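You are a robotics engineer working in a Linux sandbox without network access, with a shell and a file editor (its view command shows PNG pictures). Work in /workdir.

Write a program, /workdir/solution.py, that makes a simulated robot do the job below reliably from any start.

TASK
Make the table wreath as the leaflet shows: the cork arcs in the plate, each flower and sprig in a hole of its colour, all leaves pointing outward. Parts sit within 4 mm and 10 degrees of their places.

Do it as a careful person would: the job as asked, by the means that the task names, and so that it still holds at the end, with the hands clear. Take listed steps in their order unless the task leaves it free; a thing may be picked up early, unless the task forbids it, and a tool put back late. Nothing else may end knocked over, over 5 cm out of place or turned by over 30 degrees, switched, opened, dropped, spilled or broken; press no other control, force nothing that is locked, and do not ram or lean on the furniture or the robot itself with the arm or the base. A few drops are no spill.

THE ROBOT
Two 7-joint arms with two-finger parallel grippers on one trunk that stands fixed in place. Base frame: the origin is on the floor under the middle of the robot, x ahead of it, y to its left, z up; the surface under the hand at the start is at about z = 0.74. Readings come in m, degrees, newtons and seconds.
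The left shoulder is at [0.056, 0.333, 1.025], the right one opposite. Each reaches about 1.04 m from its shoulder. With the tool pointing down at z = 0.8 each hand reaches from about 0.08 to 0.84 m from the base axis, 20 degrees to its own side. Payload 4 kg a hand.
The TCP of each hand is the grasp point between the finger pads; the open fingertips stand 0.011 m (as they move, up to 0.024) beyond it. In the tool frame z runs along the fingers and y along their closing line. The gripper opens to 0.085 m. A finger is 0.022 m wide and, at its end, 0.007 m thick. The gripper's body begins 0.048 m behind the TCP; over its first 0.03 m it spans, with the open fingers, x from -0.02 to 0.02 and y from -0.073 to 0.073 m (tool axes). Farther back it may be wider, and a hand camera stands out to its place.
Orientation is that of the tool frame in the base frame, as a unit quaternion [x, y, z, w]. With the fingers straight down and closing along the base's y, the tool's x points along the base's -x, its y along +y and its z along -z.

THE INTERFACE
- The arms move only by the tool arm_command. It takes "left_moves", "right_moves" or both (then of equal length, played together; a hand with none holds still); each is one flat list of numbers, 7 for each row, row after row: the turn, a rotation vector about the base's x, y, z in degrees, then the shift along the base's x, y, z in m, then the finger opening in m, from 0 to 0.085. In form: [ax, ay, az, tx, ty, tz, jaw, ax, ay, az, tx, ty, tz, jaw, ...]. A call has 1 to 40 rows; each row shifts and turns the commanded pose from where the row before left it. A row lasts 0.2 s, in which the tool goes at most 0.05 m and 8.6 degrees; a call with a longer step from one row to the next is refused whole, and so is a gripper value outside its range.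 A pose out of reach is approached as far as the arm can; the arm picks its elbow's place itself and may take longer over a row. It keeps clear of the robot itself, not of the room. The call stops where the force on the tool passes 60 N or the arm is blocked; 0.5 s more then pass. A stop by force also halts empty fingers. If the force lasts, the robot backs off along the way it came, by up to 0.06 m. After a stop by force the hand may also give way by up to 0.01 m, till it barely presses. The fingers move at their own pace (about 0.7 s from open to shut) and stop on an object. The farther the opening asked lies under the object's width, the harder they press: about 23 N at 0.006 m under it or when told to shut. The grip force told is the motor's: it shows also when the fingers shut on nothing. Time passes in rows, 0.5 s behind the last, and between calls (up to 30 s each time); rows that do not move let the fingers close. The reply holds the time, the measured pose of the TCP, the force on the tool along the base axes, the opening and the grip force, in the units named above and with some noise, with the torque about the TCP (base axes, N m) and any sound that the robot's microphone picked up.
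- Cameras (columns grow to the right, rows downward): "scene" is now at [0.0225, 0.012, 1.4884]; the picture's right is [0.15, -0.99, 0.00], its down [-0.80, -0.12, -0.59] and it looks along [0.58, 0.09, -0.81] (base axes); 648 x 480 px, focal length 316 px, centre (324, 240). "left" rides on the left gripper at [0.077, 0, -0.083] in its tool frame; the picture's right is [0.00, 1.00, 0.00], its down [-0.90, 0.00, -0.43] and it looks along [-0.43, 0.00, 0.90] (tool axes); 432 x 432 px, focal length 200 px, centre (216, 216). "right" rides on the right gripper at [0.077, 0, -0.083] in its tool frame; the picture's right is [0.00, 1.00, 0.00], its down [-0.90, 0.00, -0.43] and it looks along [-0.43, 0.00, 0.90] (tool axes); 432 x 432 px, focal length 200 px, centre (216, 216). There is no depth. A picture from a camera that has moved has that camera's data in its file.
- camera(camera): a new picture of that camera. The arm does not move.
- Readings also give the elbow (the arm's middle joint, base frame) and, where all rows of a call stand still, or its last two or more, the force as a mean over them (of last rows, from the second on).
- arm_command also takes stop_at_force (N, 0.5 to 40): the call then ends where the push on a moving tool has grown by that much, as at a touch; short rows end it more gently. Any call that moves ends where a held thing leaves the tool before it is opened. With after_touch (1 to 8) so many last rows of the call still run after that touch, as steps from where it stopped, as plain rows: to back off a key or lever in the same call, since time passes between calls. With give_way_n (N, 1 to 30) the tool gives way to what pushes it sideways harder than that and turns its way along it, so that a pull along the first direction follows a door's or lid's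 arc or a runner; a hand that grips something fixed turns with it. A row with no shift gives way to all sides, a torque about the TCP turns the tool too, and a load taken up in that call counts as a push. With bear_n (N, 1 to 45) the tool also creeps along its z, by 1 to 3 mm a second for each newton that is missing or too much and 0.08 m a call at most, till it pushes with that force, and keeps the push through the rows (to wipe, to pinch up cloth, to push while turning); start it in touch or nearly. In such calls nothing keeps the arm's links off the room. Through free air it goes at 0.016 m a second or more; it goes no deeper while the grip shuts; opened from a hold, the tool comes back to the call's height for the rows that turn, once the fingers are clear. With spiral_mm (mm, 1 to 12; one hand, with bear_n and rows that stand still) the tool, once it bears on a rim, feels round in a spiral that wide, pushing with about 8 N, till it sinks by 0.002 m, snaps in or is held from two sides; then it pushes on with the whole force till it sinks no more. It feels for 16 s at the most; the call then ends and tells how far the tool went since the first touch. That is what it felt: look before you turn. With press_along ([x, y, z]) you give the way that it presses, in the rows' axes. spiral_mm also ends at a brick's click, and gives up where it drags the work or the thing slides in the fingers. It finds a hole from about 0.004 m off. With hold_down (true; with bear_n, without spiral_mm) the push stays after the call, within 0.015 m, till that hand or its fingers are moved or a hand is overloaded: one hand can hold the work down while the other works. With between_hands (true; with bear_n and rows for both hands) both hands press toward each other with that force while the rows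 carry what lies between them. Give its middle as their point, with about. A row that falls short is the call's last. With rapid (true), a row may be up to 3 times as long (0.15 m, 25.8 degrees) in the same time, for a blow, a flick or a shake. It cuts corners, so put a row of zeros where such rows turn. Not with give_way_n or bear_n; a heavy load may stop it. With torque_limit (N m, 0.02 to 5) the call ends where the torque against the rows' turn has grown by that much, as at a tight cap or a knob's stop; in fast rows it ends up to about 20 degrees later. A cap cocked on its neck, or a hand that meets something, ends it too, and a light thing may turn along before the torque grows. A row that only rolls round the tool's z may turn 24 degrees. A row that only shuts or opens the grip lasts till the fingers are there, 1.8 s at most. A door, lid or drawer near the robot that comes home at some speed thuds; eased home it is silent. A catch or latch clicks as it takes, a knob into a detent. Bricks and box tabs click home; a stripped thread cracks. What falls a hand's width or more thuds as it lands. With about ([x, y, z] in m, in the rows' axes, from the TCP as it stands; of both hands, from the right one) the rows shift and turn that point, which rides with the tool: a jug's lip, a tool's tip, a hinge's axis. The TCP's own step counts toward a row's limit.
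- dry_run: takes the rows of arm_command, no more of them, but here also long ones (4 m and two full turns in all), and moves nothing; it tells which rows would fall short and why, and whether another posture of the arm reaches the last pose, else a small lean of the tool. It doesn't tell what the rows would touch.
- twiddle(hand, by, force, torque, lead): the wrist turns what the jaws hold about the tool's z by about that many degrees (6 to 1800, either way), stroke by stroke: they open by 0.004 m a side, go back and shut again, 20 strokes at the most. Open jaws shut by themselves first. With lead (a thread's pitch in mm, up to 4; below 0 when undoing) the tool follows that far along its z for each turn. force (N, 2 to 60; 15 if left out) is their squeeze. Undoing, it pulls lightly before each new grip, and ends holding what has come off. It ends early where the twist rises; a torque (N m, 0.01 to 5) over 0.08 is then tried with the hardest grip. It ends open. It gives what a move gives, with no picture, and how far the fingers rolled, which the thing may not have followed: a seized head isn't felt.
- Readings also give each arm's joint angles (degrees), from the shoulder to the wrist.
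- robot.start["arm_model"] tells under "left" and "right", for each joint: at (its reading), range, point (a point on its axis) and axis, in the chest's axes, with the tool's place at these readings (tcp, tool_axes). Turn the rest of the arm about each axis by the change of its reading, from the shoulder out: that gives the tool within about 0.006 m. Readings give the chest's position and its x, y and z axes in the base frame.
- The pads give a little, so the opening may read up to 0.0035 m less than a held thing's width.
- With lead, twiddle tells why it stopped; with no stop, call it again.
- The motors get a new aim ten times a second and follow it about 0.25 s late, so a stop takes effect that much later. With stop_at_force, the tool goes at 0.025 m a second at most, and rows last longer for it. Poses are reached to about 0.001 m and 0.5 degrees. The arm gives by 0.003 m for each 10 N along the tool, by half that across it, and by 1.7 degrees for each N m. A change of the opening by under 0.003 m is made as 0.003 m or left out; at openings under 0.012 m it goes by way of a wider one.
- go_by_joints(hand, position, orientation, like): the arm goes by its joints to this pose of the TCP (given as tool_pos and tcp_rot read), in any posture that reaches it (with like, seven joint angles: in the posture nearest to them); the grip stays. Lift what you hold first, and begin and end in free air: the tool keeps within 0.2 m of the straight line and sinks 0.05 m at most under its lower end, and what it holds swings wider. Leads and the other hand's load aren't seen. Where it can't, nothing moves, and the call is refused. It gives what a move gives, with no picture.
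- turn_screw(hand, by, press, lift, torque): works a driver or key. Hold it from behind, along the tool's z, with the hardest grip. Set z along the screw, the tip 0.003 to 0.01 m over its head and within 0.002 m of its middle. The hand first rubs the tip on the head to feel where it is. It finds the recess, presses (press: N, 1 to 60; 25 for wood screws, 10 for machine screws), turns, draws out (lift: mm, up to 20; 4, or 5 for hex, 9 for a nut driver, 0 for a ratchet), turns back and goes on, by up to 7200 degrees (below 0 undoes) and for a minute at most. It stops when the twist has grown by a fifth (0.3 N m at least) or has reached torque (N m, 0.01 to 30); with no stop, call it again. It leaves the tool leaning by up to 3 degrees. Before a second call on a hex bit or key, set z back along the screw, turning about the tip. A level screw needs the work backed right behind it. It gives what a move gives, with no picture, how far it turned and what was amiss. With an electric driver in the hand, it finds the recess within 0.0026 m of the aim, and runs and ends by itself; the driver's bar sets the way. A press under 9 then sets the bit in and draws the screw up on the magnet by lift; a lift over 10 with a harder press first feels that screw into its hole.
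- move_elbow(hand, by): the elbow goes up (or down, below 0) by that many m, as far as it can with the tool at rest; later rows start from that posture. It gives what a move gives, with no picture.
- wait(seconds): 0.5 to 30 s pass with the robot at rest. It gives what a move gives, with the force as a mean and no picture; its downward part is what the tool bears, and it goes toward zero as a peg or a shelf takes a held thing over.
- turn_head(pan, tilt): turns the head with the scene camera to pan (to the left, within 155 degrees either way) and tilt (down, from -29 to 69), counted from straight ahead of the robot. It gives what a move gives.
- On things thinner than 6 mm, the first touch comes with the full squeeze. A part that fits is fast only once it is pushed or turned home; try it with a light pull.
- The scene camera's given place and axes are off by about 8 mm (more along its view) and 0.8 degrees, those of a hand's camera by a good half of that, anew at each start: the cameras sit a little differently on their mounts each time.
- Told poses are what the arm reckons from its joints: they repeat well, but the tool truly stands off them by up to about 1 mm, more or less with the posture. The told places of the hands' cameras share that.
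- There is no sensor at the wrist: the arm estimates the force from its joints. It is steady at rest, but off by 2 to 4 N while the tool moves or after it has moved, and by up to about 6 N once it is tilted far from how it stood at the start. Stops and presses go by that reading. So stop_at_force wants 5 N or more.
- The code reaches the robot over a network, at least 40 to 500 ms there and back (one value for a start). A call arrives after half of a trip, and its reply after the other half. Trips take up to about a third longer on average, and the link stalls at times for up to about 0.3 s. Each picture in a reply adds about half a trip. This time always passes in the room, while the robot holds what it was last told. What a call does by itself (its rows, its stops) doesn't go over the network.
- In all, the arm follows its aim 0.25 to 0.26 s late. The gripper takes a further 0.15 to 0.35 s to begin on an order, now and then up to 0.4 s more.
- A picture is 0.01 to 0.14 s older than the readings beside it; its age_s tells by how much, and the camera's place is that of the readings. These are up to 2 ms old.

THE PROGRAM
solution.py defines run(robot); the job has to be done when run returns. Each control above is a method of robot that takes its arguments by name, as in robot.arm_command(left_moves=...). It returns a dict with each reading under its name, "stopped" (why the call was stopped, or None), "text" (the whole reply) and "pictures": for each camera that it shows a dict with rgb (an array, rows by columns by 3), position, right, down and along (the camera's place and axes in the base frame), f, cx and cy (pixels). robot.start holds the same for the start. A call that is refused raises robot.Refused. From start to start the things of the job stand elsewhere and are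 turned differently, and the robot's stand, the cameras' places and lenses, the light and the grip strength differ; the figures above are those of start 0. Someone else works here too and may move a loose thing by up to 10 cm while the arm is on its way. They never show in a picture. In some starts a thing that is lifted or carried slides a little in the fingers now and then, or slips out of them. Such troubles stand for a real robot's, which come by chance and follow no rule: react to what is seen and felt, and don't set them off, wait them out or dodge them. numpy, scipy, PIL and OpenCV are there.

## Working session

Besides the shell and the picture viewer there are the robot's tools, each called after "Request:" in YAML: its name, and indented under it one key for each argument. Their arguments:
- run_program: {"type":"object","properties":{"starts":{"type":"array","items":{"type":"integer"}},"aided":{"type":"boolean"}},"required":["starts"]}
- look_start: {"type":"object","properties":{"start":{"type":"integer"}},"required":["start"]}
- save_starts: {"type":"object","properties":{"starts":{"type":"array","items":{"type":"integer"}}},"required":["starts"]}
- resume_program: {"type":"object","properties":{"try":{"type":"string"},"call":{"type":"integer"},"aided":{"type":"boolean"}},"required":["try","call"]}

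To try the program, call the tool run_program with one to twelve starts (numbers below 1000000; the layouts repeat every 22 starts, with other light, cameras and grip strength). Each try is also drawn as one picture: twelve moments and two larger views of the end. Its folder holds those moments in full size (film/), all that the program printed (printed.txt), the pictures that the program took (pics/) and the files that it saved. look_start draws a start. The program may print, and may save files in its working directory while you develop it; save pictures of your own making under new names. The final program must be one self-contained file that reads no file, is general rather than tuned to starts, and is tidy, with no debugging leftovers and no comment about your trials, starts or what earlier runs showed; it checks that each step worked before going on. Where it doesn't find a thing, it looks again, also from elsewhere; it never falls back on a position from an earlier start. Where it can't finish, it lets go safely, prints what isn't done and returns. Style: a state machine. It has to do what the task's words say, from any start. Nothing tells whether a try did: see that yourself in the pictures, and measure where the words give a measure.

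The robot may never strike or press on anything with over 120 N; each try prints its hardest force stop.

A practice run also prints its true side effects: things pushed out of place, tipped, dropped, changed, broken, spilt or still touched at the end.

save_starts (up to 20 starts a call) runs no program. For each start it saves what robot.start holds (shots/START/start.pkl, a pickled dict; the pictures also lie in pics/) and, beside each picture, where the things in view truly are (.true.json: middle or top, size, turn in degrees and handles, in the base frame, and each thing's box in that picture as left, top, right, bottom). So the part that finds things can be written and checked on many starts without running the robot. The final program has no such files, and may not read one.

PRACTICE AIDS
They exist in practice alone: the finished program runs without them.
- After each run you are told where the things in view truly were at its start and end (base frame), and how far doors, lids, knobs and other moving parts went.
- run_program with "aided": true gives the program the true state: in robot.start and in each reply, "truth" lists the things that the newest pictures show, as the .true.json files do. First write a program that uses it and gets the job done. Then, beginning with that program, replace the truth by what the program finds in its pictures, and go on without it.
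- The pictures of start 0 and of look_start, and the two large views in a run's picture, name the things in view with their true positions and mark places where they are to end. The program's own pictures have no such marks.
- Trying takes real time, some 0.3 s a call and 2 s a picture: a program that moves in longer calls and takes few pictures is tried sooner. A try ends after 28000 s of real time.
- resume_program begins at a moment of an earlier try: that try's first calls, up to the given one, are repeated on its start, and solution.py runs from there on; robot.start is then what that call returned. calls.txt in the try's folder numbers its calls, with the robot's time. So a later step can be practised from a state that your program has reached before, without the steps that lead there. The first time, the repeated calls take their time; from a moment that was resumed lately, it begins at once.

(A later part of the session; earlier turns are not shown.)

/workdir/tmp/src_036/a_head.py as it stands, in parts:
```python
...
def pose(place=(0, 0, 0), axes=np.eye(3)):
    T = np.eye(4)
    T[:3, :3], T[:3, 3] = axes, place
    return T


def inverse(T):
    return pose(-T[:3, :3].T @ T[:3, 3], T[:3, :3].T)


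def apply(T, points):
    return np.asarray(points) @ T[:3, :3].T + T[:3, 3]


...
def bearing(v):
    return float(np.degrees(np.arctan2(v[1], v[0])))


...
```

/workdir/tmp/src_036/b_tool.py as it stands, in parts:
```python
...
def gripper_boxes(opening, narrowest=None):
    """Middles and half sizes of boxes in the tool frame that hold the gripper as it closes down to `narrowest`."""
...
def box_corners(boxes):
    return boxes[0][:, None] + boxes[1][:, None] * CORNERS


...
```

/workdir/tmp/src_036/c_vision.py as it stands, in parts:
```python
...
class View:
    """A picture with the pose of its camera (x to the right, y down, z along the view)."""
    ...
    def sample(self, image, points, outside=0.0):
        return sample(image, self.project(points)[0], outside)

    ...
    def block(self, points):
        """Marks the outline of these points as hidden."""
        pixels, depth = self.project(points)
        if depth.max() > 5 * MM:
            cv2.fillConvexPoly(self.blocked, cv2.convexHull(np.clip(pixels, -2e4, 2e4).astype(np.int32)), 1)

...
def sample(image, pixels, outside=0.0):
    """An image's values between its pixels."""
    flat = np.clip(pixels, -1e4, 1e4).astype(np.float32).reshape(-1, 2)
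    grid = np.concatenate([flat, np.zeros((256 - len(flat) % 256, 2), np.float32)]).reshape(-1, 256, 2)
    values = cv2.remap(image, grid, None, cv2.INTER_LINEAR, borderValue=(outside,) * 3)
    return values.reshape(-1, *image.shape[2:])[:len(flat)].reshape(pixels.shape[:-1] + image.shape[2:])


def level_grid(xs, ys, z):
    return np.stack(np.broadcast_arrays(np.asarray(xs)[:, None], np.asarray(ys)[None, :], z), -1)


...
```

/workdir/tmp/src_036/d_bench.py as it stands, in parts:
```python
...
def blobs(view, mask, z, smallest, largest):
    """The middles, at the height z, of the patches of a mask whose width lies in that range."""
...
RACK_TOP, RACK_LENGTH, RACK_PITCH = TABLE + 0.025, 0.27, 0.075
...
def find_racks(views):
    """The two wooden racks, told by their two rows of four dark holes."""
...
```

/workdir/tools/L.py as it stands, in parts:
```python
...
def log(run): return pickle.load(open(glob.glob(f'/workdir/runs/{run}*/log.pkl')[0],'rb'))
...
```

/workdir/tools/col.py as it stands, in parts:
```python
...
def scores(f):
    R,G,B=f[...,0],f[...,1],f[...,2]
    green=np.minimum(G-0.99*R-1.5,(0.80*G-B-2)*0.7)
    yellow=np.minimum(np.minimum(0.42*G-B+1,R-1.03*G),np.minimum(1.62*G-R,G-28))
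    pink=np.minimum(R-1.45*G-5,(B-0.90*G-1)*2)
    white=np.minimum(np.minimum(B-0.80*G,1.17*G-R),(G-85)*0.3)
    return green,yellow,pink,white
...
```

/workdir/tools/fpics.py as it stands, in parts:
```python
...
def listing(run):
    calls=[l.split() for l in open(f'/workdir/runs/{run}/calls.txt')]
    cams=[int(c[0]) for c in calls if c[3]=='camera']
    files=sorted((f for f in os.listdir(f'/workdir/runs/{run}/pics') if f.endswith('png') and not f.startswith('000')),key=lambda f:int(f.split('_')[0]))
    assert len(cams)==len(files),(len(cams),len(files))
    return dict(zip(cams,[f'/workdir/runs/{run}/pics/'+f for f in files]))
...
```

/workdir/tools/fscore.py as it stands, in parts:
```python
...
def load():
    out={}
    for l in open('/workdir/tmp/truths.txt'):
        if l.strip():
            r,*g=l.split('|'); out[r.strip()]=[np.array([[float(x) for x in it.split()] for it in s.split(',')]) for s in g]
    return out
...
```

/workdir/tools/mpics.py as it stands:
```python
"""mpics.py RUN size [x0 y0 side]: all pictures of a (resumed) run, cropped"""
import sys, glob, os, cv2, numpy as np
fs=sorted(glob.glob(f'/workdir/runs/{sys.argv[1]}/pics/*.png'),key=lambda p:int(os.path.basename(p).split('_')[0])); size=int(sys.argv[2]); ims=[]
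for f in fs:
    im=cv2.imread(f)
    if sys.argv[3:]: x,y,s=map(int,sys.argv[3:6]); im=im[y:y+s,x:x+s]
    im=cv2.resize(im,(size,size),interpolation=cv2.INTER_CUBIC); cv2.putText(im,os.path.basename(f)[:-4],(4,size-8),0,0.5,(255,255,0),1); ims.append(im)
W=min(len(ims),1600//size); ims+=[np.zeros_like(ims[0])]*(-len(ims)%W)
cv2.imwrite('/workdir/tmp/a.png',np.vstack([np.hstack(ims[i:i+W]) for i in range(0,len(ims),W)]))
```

View /workdir/tmp/a.png

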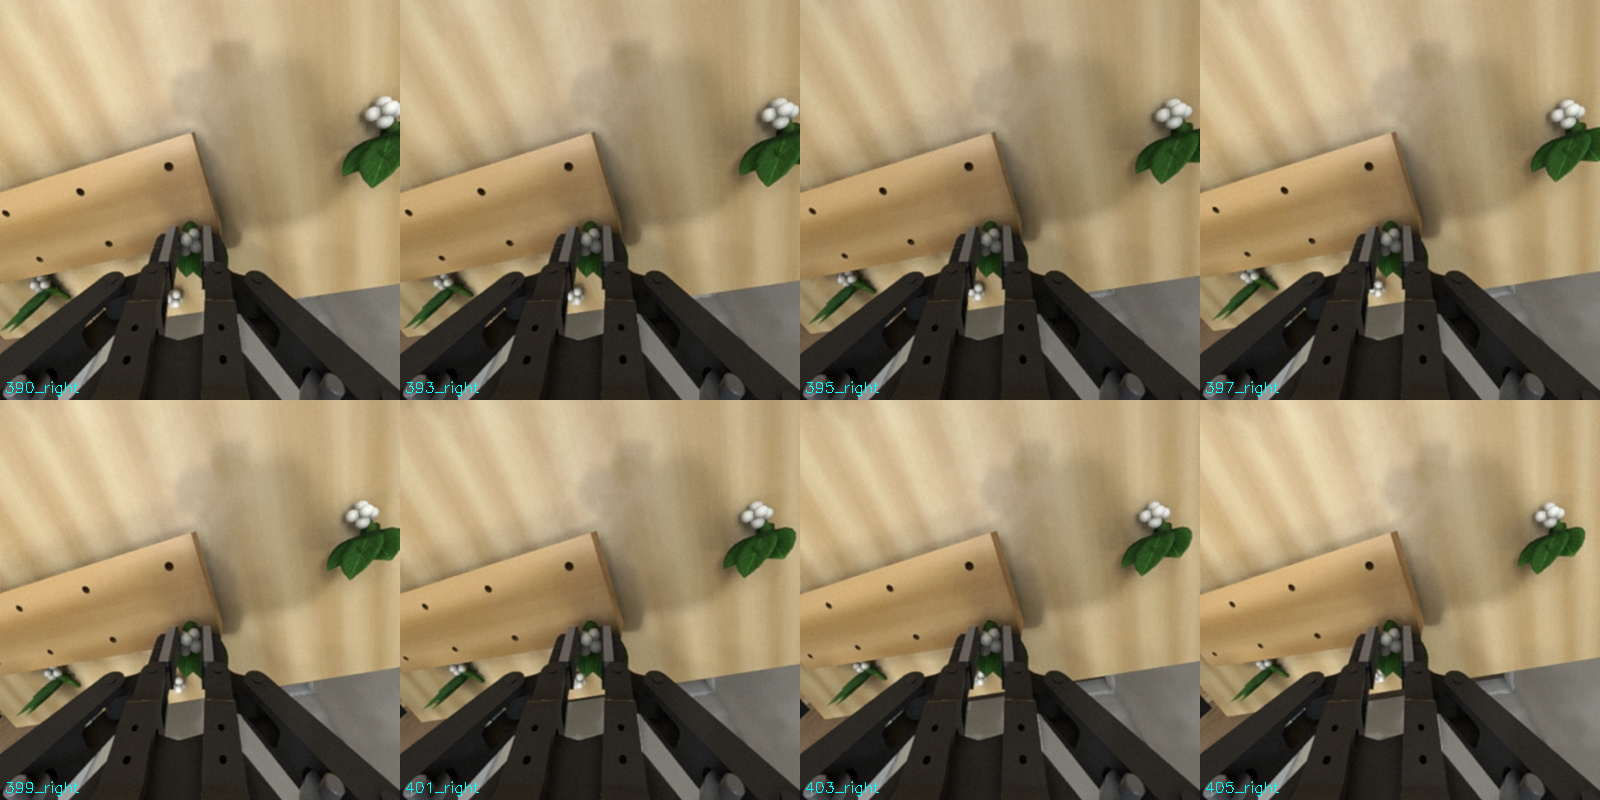

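```bash
cd /workdir && cat > solution.py <<'E'
import numpy as np
def run(robot):
    def show(tag,r): print(tag,r['right_tool_pos'],'F',r['right_wrist_force'],'open',r['right_opening'],r['right_grasp_force'],r['stopped'])
    def mv(dz,jaw,n=3,**k): return robot.arm_command(right_moves=[0,0,0,0,0,dz/n,jaw]*n,**k)
    cam=lambda: robot.camera(camera='right')
    cam(); show('up',mv(0.03,0.0)); cam(); show('down',mv(-0.03,0.0,10)); cam()
    show('open',mv(0,0.031)); cam(); show('shut',mv(0,0.0)); cam(); show('up',mv(0.03,0.0)); cam()
    show('down',mv(-0.03,0.0,10,stop_at_force=6)); show('open',mv(0,0.031))
    show('light',mv(0,0.0158)); cam(); show('up',mv(0.03,0.0158)); cam()
E
```

```text
(no output)
```

Request:
resume_program:
  try: "038_start200"
  call: 341
  aided: false

```text
start 200: the program ran to its end; ended at 952 s after 17 calls; force stops 0; side effects: none; picture: runs/040_start200/film.png
truly, at the start (base frame, m): wreath plate middle [0.521, 0.067, 0.748], turned -94.0 degrees; cork arc middle [0.407, 0.275, 0.752], turned -9.0 degrees; cork arc middle [0.615, 0.27, 0.752], turned 0.0 degrees; cork arc middle [0.415, -0.128, 0.752], turned 177.0 degrees; cork arc middle [0.617, -0.116, 0.752], turned 179.0 degrees; paper rose middle [0.505, 0.522, 0.765], turned 1.0 degrees; paper buttercup middle [0.56, 0.337, 0.765], turned 96.0 degrees; paper buttercup middle [0.588, 0.553, 0.765], turned 43.0 degrees; paper rose middle [0.701, 0.196, 0.765], turned -98.0 degrees; paper buttercup middle [0.341, 0.428, 0.765], turned -19.0 degrees; paper rose middle [0.348, 0.118, 0.765], turned -99.0 degrees; paper rose middle [0.679, 0.548, 0.765], turned -113.0 degrees; paper buttercup middle [0.388, 0.535, 0.765], turned 9.0 degrees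; leaf sprig middle [0.407, -0.226, 0.768], turned 90.0 degrees; leaf sprig middle [0.43, -0.359, 0.761], turned -155.0 degrees; leaf sprig middle [0.776, -0.282, 0.761], turned -138.0 degrees
truly, at the end (base frame, m): wreath plate middle [0.521, 0.067, 0.748], turned -94.0 degrees; cork arc middle [0.464, 0.131, 0.76], turned 41.0 degrees; cork arc middle [0.584, 0.123, 0.76], turned -49.0 degrees; cork arc middle [0.456, 0.011, 0.76], turned 131.0 degrees; cork arc middle [0.577, 0.004, 0.76], turned -139.0 degrees; paper rose middle [0.505, 0.522, 0.765], turned 1.0 degrees; paper buttercup middle [0.56, 0.337, 0.765], turned 96.0 degrees; paper buttercup middle [0.588, 0.553, 0.765], turned 43.0 degrees; paper rose middle [0.701, 0.196, 0.765], turned -98.0 degrees; paper buttercup middle [0.341, 0.428, 0.765], turned -19.0 degrees; paper rose middle [0.348, 0.118, 0.765], turned -99.0 degrees; paper rose middle [0.679, 0.548, 0.765], turned -113.0 degrees; paper buttercup middle [0.388, 0.535, 0.765], turned 9.0 degrees; leaf sprig middle [0.446, -0.03, 0.776], turned -128.0 degrees; leaf sprig middle [0.43, -0.359, 0.761], turned -155.0 degrees; leaf sprig middle [0.776, -0.282, 0.761], turned -138.0 degrees
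up [0.6349, -0.3023, 0.8343] F [1.1, -0.2, 0.5] open 0.0099 0.9 None
down [0.6347, -0.3024, 0.8331] F [1.4, 0.1, 1.1] open 0.0 34.4 stopped in row 1 (right hand): the held thing left the tool; the commanded pose is now the measured one
open [0.6347, -0.3024, 0.8331] F [1.3, -0.1, 1.1] open 0.0309 0.1 None
shut [0.6347, -0.3025, 0.8331] F [1.6, 0.1, 1.1] open 0.0 34.6 None
up [0.6342, -0.302, 0.8636] F [1.6, -0.3, -0.1] open 0.0 34.5 None
down [0.6345, -0.3029, 0.8331] F [1.1, -0.1, 1.2] open 0.0 34.2 None
open [0.6345, -0.3028, 0.8331] F [0.8, 0.0, 1.2] open 0.0309 0.1 None
light [0.6345, -0.3028, 0.8331] F [1.2, -0.4, 1.0] open 0.0159 0.0 None
up [0.6342, -0.3022, 0.8633] F [0.6, -0.9, 0.0] open 0.0159 0.0 None
```

```bash
cd /workdir && python3 tools/mpics.py 040_start200 400 40 80 280
```

```text
(no output)
```

View /workdir/tmp/a.png

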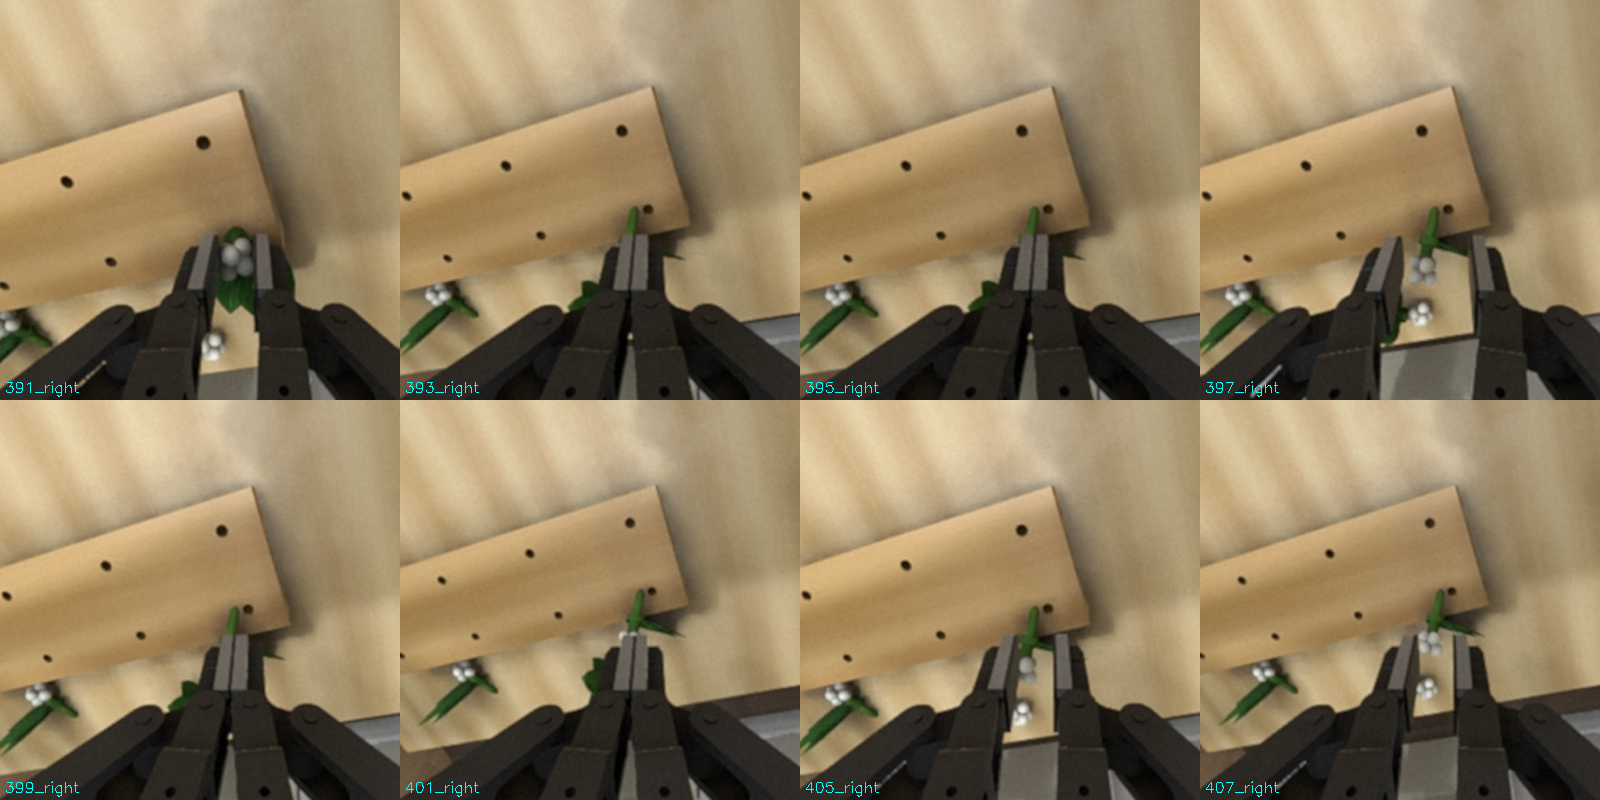

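```bash
cd /workdir && cat > solution.py <<'E'
import numpy as np
def run(robot):
    def show(tag,r): print(tag,r['right_tool_pos'],'F',r['right_wrist_force'],'open',r['right_opening'],r['right_grasp_force'],r['stopped'])
    def mv(dz,jaw,n=6,**k): return robot.arm_command(right_moves=[0,0,0,0,0,dz/n,jaw]*n,**k)
    cam=lambda: robot.camera(camera='right')
    cam()
    for k in range(2): robot.arm_command(right_moves=[0,0,0,0,0,0.005,0.0]+[0,0,0,0,0,0,0.0]*2); 
    show('up',mv(0.02,0.0)); cam(); show('down',mv(-0.03,0.0,10)); cam()
    show('open',mv(0,0.031)); cam(); show('shut',mv(0,0.0)); cam(); show('up',mv(0.03,0.0)); cam()
    show('down',mv(-0.03,0.0,10,stop_at_force=6)); show('open',mv(0,0.031))
    show('light',mv(0,0.0158)); cam(); show('up',mv(0.03,0.0158)); cam()
E
```

```text
(no output)
```

Request:
resume_program:
  try: "038_start200"
  call: 341
  aided: false

```text
start 200: the program ran to its end; ended at 962 s after 19 calls; force stops 0; side effects: wr sprig is still touched; picture: runs/041_start200/film.png
truly, at the start (base frame, m): wreath plate middle [0.521, 0.067, 0.748], turned -94.0 degrees; cork arc middle [0.407, 0.275, 0.752], turned -9.0 degrees; cork arc middle [0.615, 0.27, 0.752], turned 0.0 degrees; cork arc middle [0.415, -0.128, 0.752], turned 177.0 degrees; cork arc middle [0.617, -0.116, 0.752], turned 179.0 degrees; paper rose middle [0.505, 0.522, 0.765], turned 1.0 degrees; paper buttercup middle [0.56, 0.337, 0.765], turned 96.0 degrees; paper buttercup middle [0.588, 0.553, 0.765], turned 43.0 degrees; paper rose middle [0.701, 0.196, 0.765], turned -98.0 degrees; paper buttercup middle [0.341, 0.428, 0.765], turned -19.0 degrees; paper rose middle [0.348, 0.118, 0.765], turned -99.0 degrees; paper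 rose middle [0.679, 0.548, 0.765], turned -113.0 degrees; paper buttercup middle [0.388, 0.535, 0.765], turned 9.0 degrees; leaf sprig middle [0.407, -0.226, 0.768], turned 90.0 degrees; leaf sprig middle [0.43, -0.359, 0.761], turned -155.0 degrees; leaf sprig middle [0.776, -0.282, 0.761], turned -138.0 degrees
truly, at the end (base frame, m): wreath plate middle [0.521, 0.067, 0.748], turned -94.0 degrees; cork arc middle [0.464, 0.131, 0.76], turned 41.0 degrees; cork arc middle [0.584, 0.123, 0.76], turned -49.0 degrees; cork arc middle [0.456, 0.011, 0.76], turned 131.0 degrees; cork arc middle [0.577, 0.004, 0.76], turned -139.0 degrees; paper rose middle [0.505, 0.522, 0.765], turned 1.0 degrees; paper buttercup middle [0.56, 0.337, 0.765], turned 96.0 degrees; paper buttercup middle [0.588, 0.553, 0.765], turned 43.0 degrees; paper rose middle [0.701, 0.196, 0.765], turned -98.0 degrees; paper buttercup middle [0.341, 0.428, 0.765], turned -19.0 degrees; paper rose middle [0.348, 0.118, 0.765], turned -99.0 degrees; paper rose middle [0.679, 0.548, 0.765], turned -113.0 degrees; paper buttercup middle [0.388, 0.535, 0.765], turned 9.0 degrees; leaf sprig middle [0.446, -0.03, 0.776], turned -128.0 degrees; leaf sprig middle [0.428, -0.364, 0.761], turned -166.0 degrees; leaf sprig middle [0.776, -0.282, 0.761], turned -138.0 degrees
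up [0.6358, -0.3029, 0.8329] F [-0.3, 0.3, -3.9] open 0.0177 42.3 None
down [0.6352, -0.3025, 0.8036] F [-0.3, 0.0, 2.0] open 0.0177 43.2 None
open [0.6353, -0.3024, 0.8036] F [0.2, -0.2, 1.1] open 0.0312 0.1 None
shut [0.6356, -0.3024, 0.8037] F [1.0, -0.1, 1.4] open 0.0177 42.6 None
up [0.6362, -0.3028, 0.8333] F [-0.2, 0.0, -4.4] open 0.0177 43.5 None
down [0.6351, -0.302, 0.8034] F [0.7, 0.2, 0.8] open 0.0177 42.8 stopped in row 10 (right hand): the force on the tool changed by as much as was asked; the commanded pose now lies on the row's line, as far along as the tool got
open [0.6351, -0.302, 0.8034] F [0.9, -0.1, 0.8] open 0.0312 0.1 None
light [0.635, -0.3021, 0.8035] F [0.8, -0.2, 0.0] open 0.0177 20.9 None
up [0.6347, -0.303, 0.8336] F [0.6, -0.2, -0.4] open 0.0177 20.5 None
```

```bash
cd /workdir && python3 tools/mpics.py 041_start200 400 40 80 280
```

```text
(no output)
```

View /workdir/tmp/a.png

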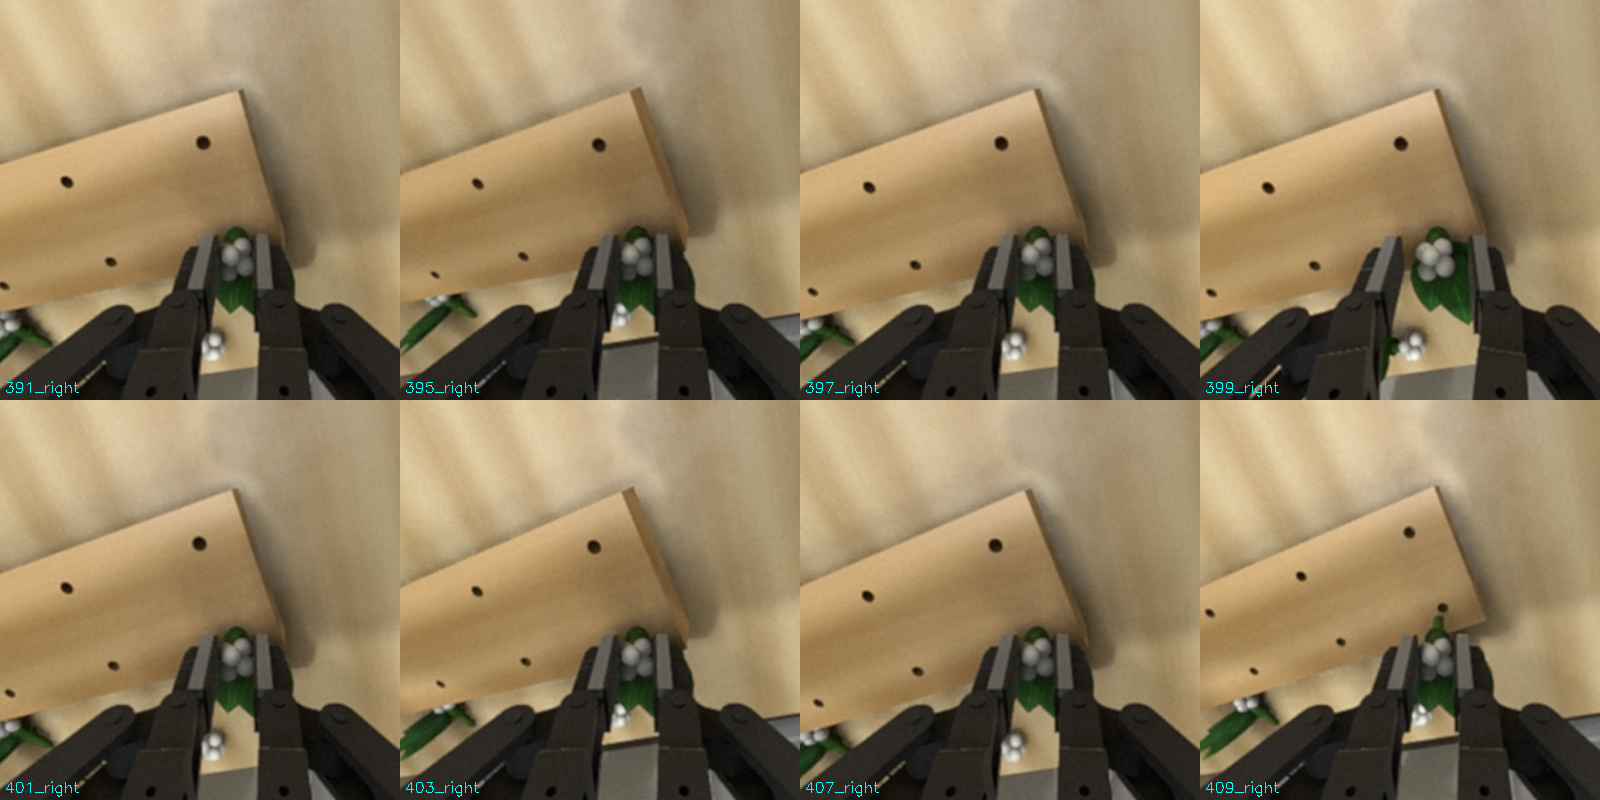

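```bash
cd /workdir && cat >> src/d_bench.py <<'E'


def rack_match(before, after, places, rise):
    """How well the pattern at a grid of places in one view shows in a later one, if they have risen by that much."""
    pair = ((before, places), (after, places + rise))
    bare = np.ones(places.shape[:2], np.float32)
    for view, points in pair:
        covered = np.max([view.scores[colour] for colour in ("green", "pink", "yellow", "white")], 0) > 0
        bare *= view.sample(cv2.dilate(view.blocked | covered, np.ones((7, 7), np.uint8)), points, outside=1) == 0
    lights = [np.log(view.sample(view.rgb[..., 0], points) + 40) * bare for view, points in pair]
    old, new = ((cv2.GaussianBlur(light, (0, 0), 1) / (cv2.GaussianBlur(bare, (0, 0), 1) + 1e-6)
                 - cv2.GaussianBlur(light, (0, 0), 4) / (cv2.GaussianBlur(bare, (0, 0), 4) + 1e-6)) * bare
                for light in lights)
    return cv2.matchTemplate(new, old[2:-2, 2:-2], cv2.TM_CCORR_NORMED).max() if bare.sum() > 300 else 0.0


def rack_has_risen(before, after, rack, stem):
    """Whether the rack has come up with the stem between two views of the hand that draws the stem out."""
    x, (end, side) = apply(inverse(rack.pose), stem)[0], rack.half + 8 * MM
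    cells = level_grid(np.arange(max(x - 0.09, -end), min(x + 0.09, end), MM), np.arange(-side, side, MM), 0.0)
    tipped = (cells[..., :1] * np.sign(x) + end) / (abs(x) + end)
    places, lift = apply(rack.pose, cells), after.eye - before.eye
    risen = max(rack_match(before, after, places, share * lever * lift)
                for share in (0.5, 0.75, 1.0) for lever in (1.0, tipped))
    print("  rack match", round(rack_match(before, after, places, 0.0), 2), "risen", round(risen, 2))  # DEV
    return risen > max(0.4, rack_match(before, after, places, 0.0) + 0.1)
E
cat > tmp/t1.py <<'E'
import sys; sys.path.insert(0,'tools')
from L import *
import json,time
def V(run,n):
    f=f'runs/{run}/pics/{n}_right'; p=json.load(open(f+'.json')); p['rgb']=np.array(Image.open(f+'.png').convert('RGB'))
    v=View('right',p,PLAIN_GAINS); T=v.pose@inverse(CAMERA_MOUNT)
    for b in apply(T,box_corners(gripper_boxes(0.0177)))[:11]: v.block(b)
    return v
v=V('041_start200',409); dots=blobs(v,v.rgb[...,0]<0.62*cv2.morphologyEx(v.rgb[...,0],cv2.MORPH_CLOSE,np.ones((11,11),np.uint8)),RACK_TOP,2.5*MM,11*MM); print(dots)
rack=find_racks([V('039_start200',390)])[0]; print(rack.pose[:3,3],bearing(rack.pose[:3,0]))
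stem=np.array([0.632,-0.301,0.75])
for run,a,b,t in (('041',391,395,1),('041',401,403,1),('039',390,403,1),('039',390,399,1),('041',407,409,0),('040',391,393,0)):
    t0=time.time(); print(run,a,b,'true',t,rack_has_risen(V(run+'_start200',a),V(run+'_start200',b),rack,stem),round(time.time()-t0,2))
E
python3 tmp/t1.py
```

```text
[[ 0.7591 -0.2574  0.765 ]
 [ 0.7666 -0.2632  0.765 ]
 [ 0.7543 -0.2615  0.765 ]
 [ 0.7572 -0.2724  0.765 ]
 [ 0.7671 -0.2715  0.765 ]
 [ 0.7851 -0.2781  0.765 ]
 [ 0.7726 -0.2853  0.765 ]
 [ 0.6201 -0.2527  0.765 ]
 [ 0.7392 -0.287   0.765 ]
 [ 0.7519 -0.2992  0.765 ]
 [ 0.5478 -0.26    0.765 ]
 [ 0.6249 -0.3011  0.765 ]
 [ 0.4747 -0.2675  0.765 ]
 [ 0.5524 -0.3084  0.765 ]
 [ 0.5789 -0.327   0.765 ]
 [ 0.4795 -0.3158  0.765 ]
 [ 0.6124 -0.3771  0.765 ]
 [ 0.4066 -0.3234  0.765 ]
 [ 0.5949 -0.3739  0.765 ]
 [ 0.5959 -0.4075  0.765 ]
 [ 0.3162 -0.3921  0.765 ]]
[ 0.5896 -0.2776  0.765 ] 0.37813382014047
  rack match 0.19 risen 0.56
041 391 395 true 1 True 0.15
  rack match 0.18 risen 0.45
041 401 403 true 1 True 0.16
  rack match 0.19 risen 0.81
039 390 403 true 1 True 0.17
  rack match 0.25 risen 0.9
039 390 399 true 1 True 0.15
  rack match 0.93 risen 0.56
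041 407 409 true 0 False 0.16
  rack match 0.89 risen 0.19
040 391 393 true 0 False 0.16
```

```bash
cd /workdir && python3 tools/fpics.py 038_start200 260 1171 1252 1325 1354 1379 1411 && cp tmp/a.png tmp/c1.png; python3 - <<'E'
import sys; sys.path.insert(0,'tools')
from fpics import listing
M=listing('038_start200'); print([(n,M[n].split('_')[-1][0]) for n in sorted(M) if 1195<n<1330])
E
```

```text
[(1196, 'l'), (1206, 'r'), (1208, 'r'), (1210, 'r'), (1211, 'l'), (1214, 'l'), (1220, 'l'), (1224, 'l'), (1226, 'l'), (1228, 'l'), (1230, 'l'), (1234, 'r'), (1236, 'r'), (1238, 'r'), (1243, 'l'), (1252, 's'), (1255, 'l'), (1257, 'l'), (1259, 'l'), (1261, 'l'), (1263, 'l'), (1265, 'l'), (1267, 'l'), (1270, 'r'), (1272, 'r'), (1274, 'r'), (1276, 'r'), (1278, 'r'), (1280, 'r'), (1282, 'r'), (1284, 'r'), (1286, 'r'), (1288, 'r'), (1294, 'l'), (1305, 'r'), (1306, 'l'), (1310, 'r'), (1313, 'r'), (1316, 'r'), (1317, 'l'), (1320, 'l'), (1322, 'l'), (1325, 's'), (1328, 'r')]
```

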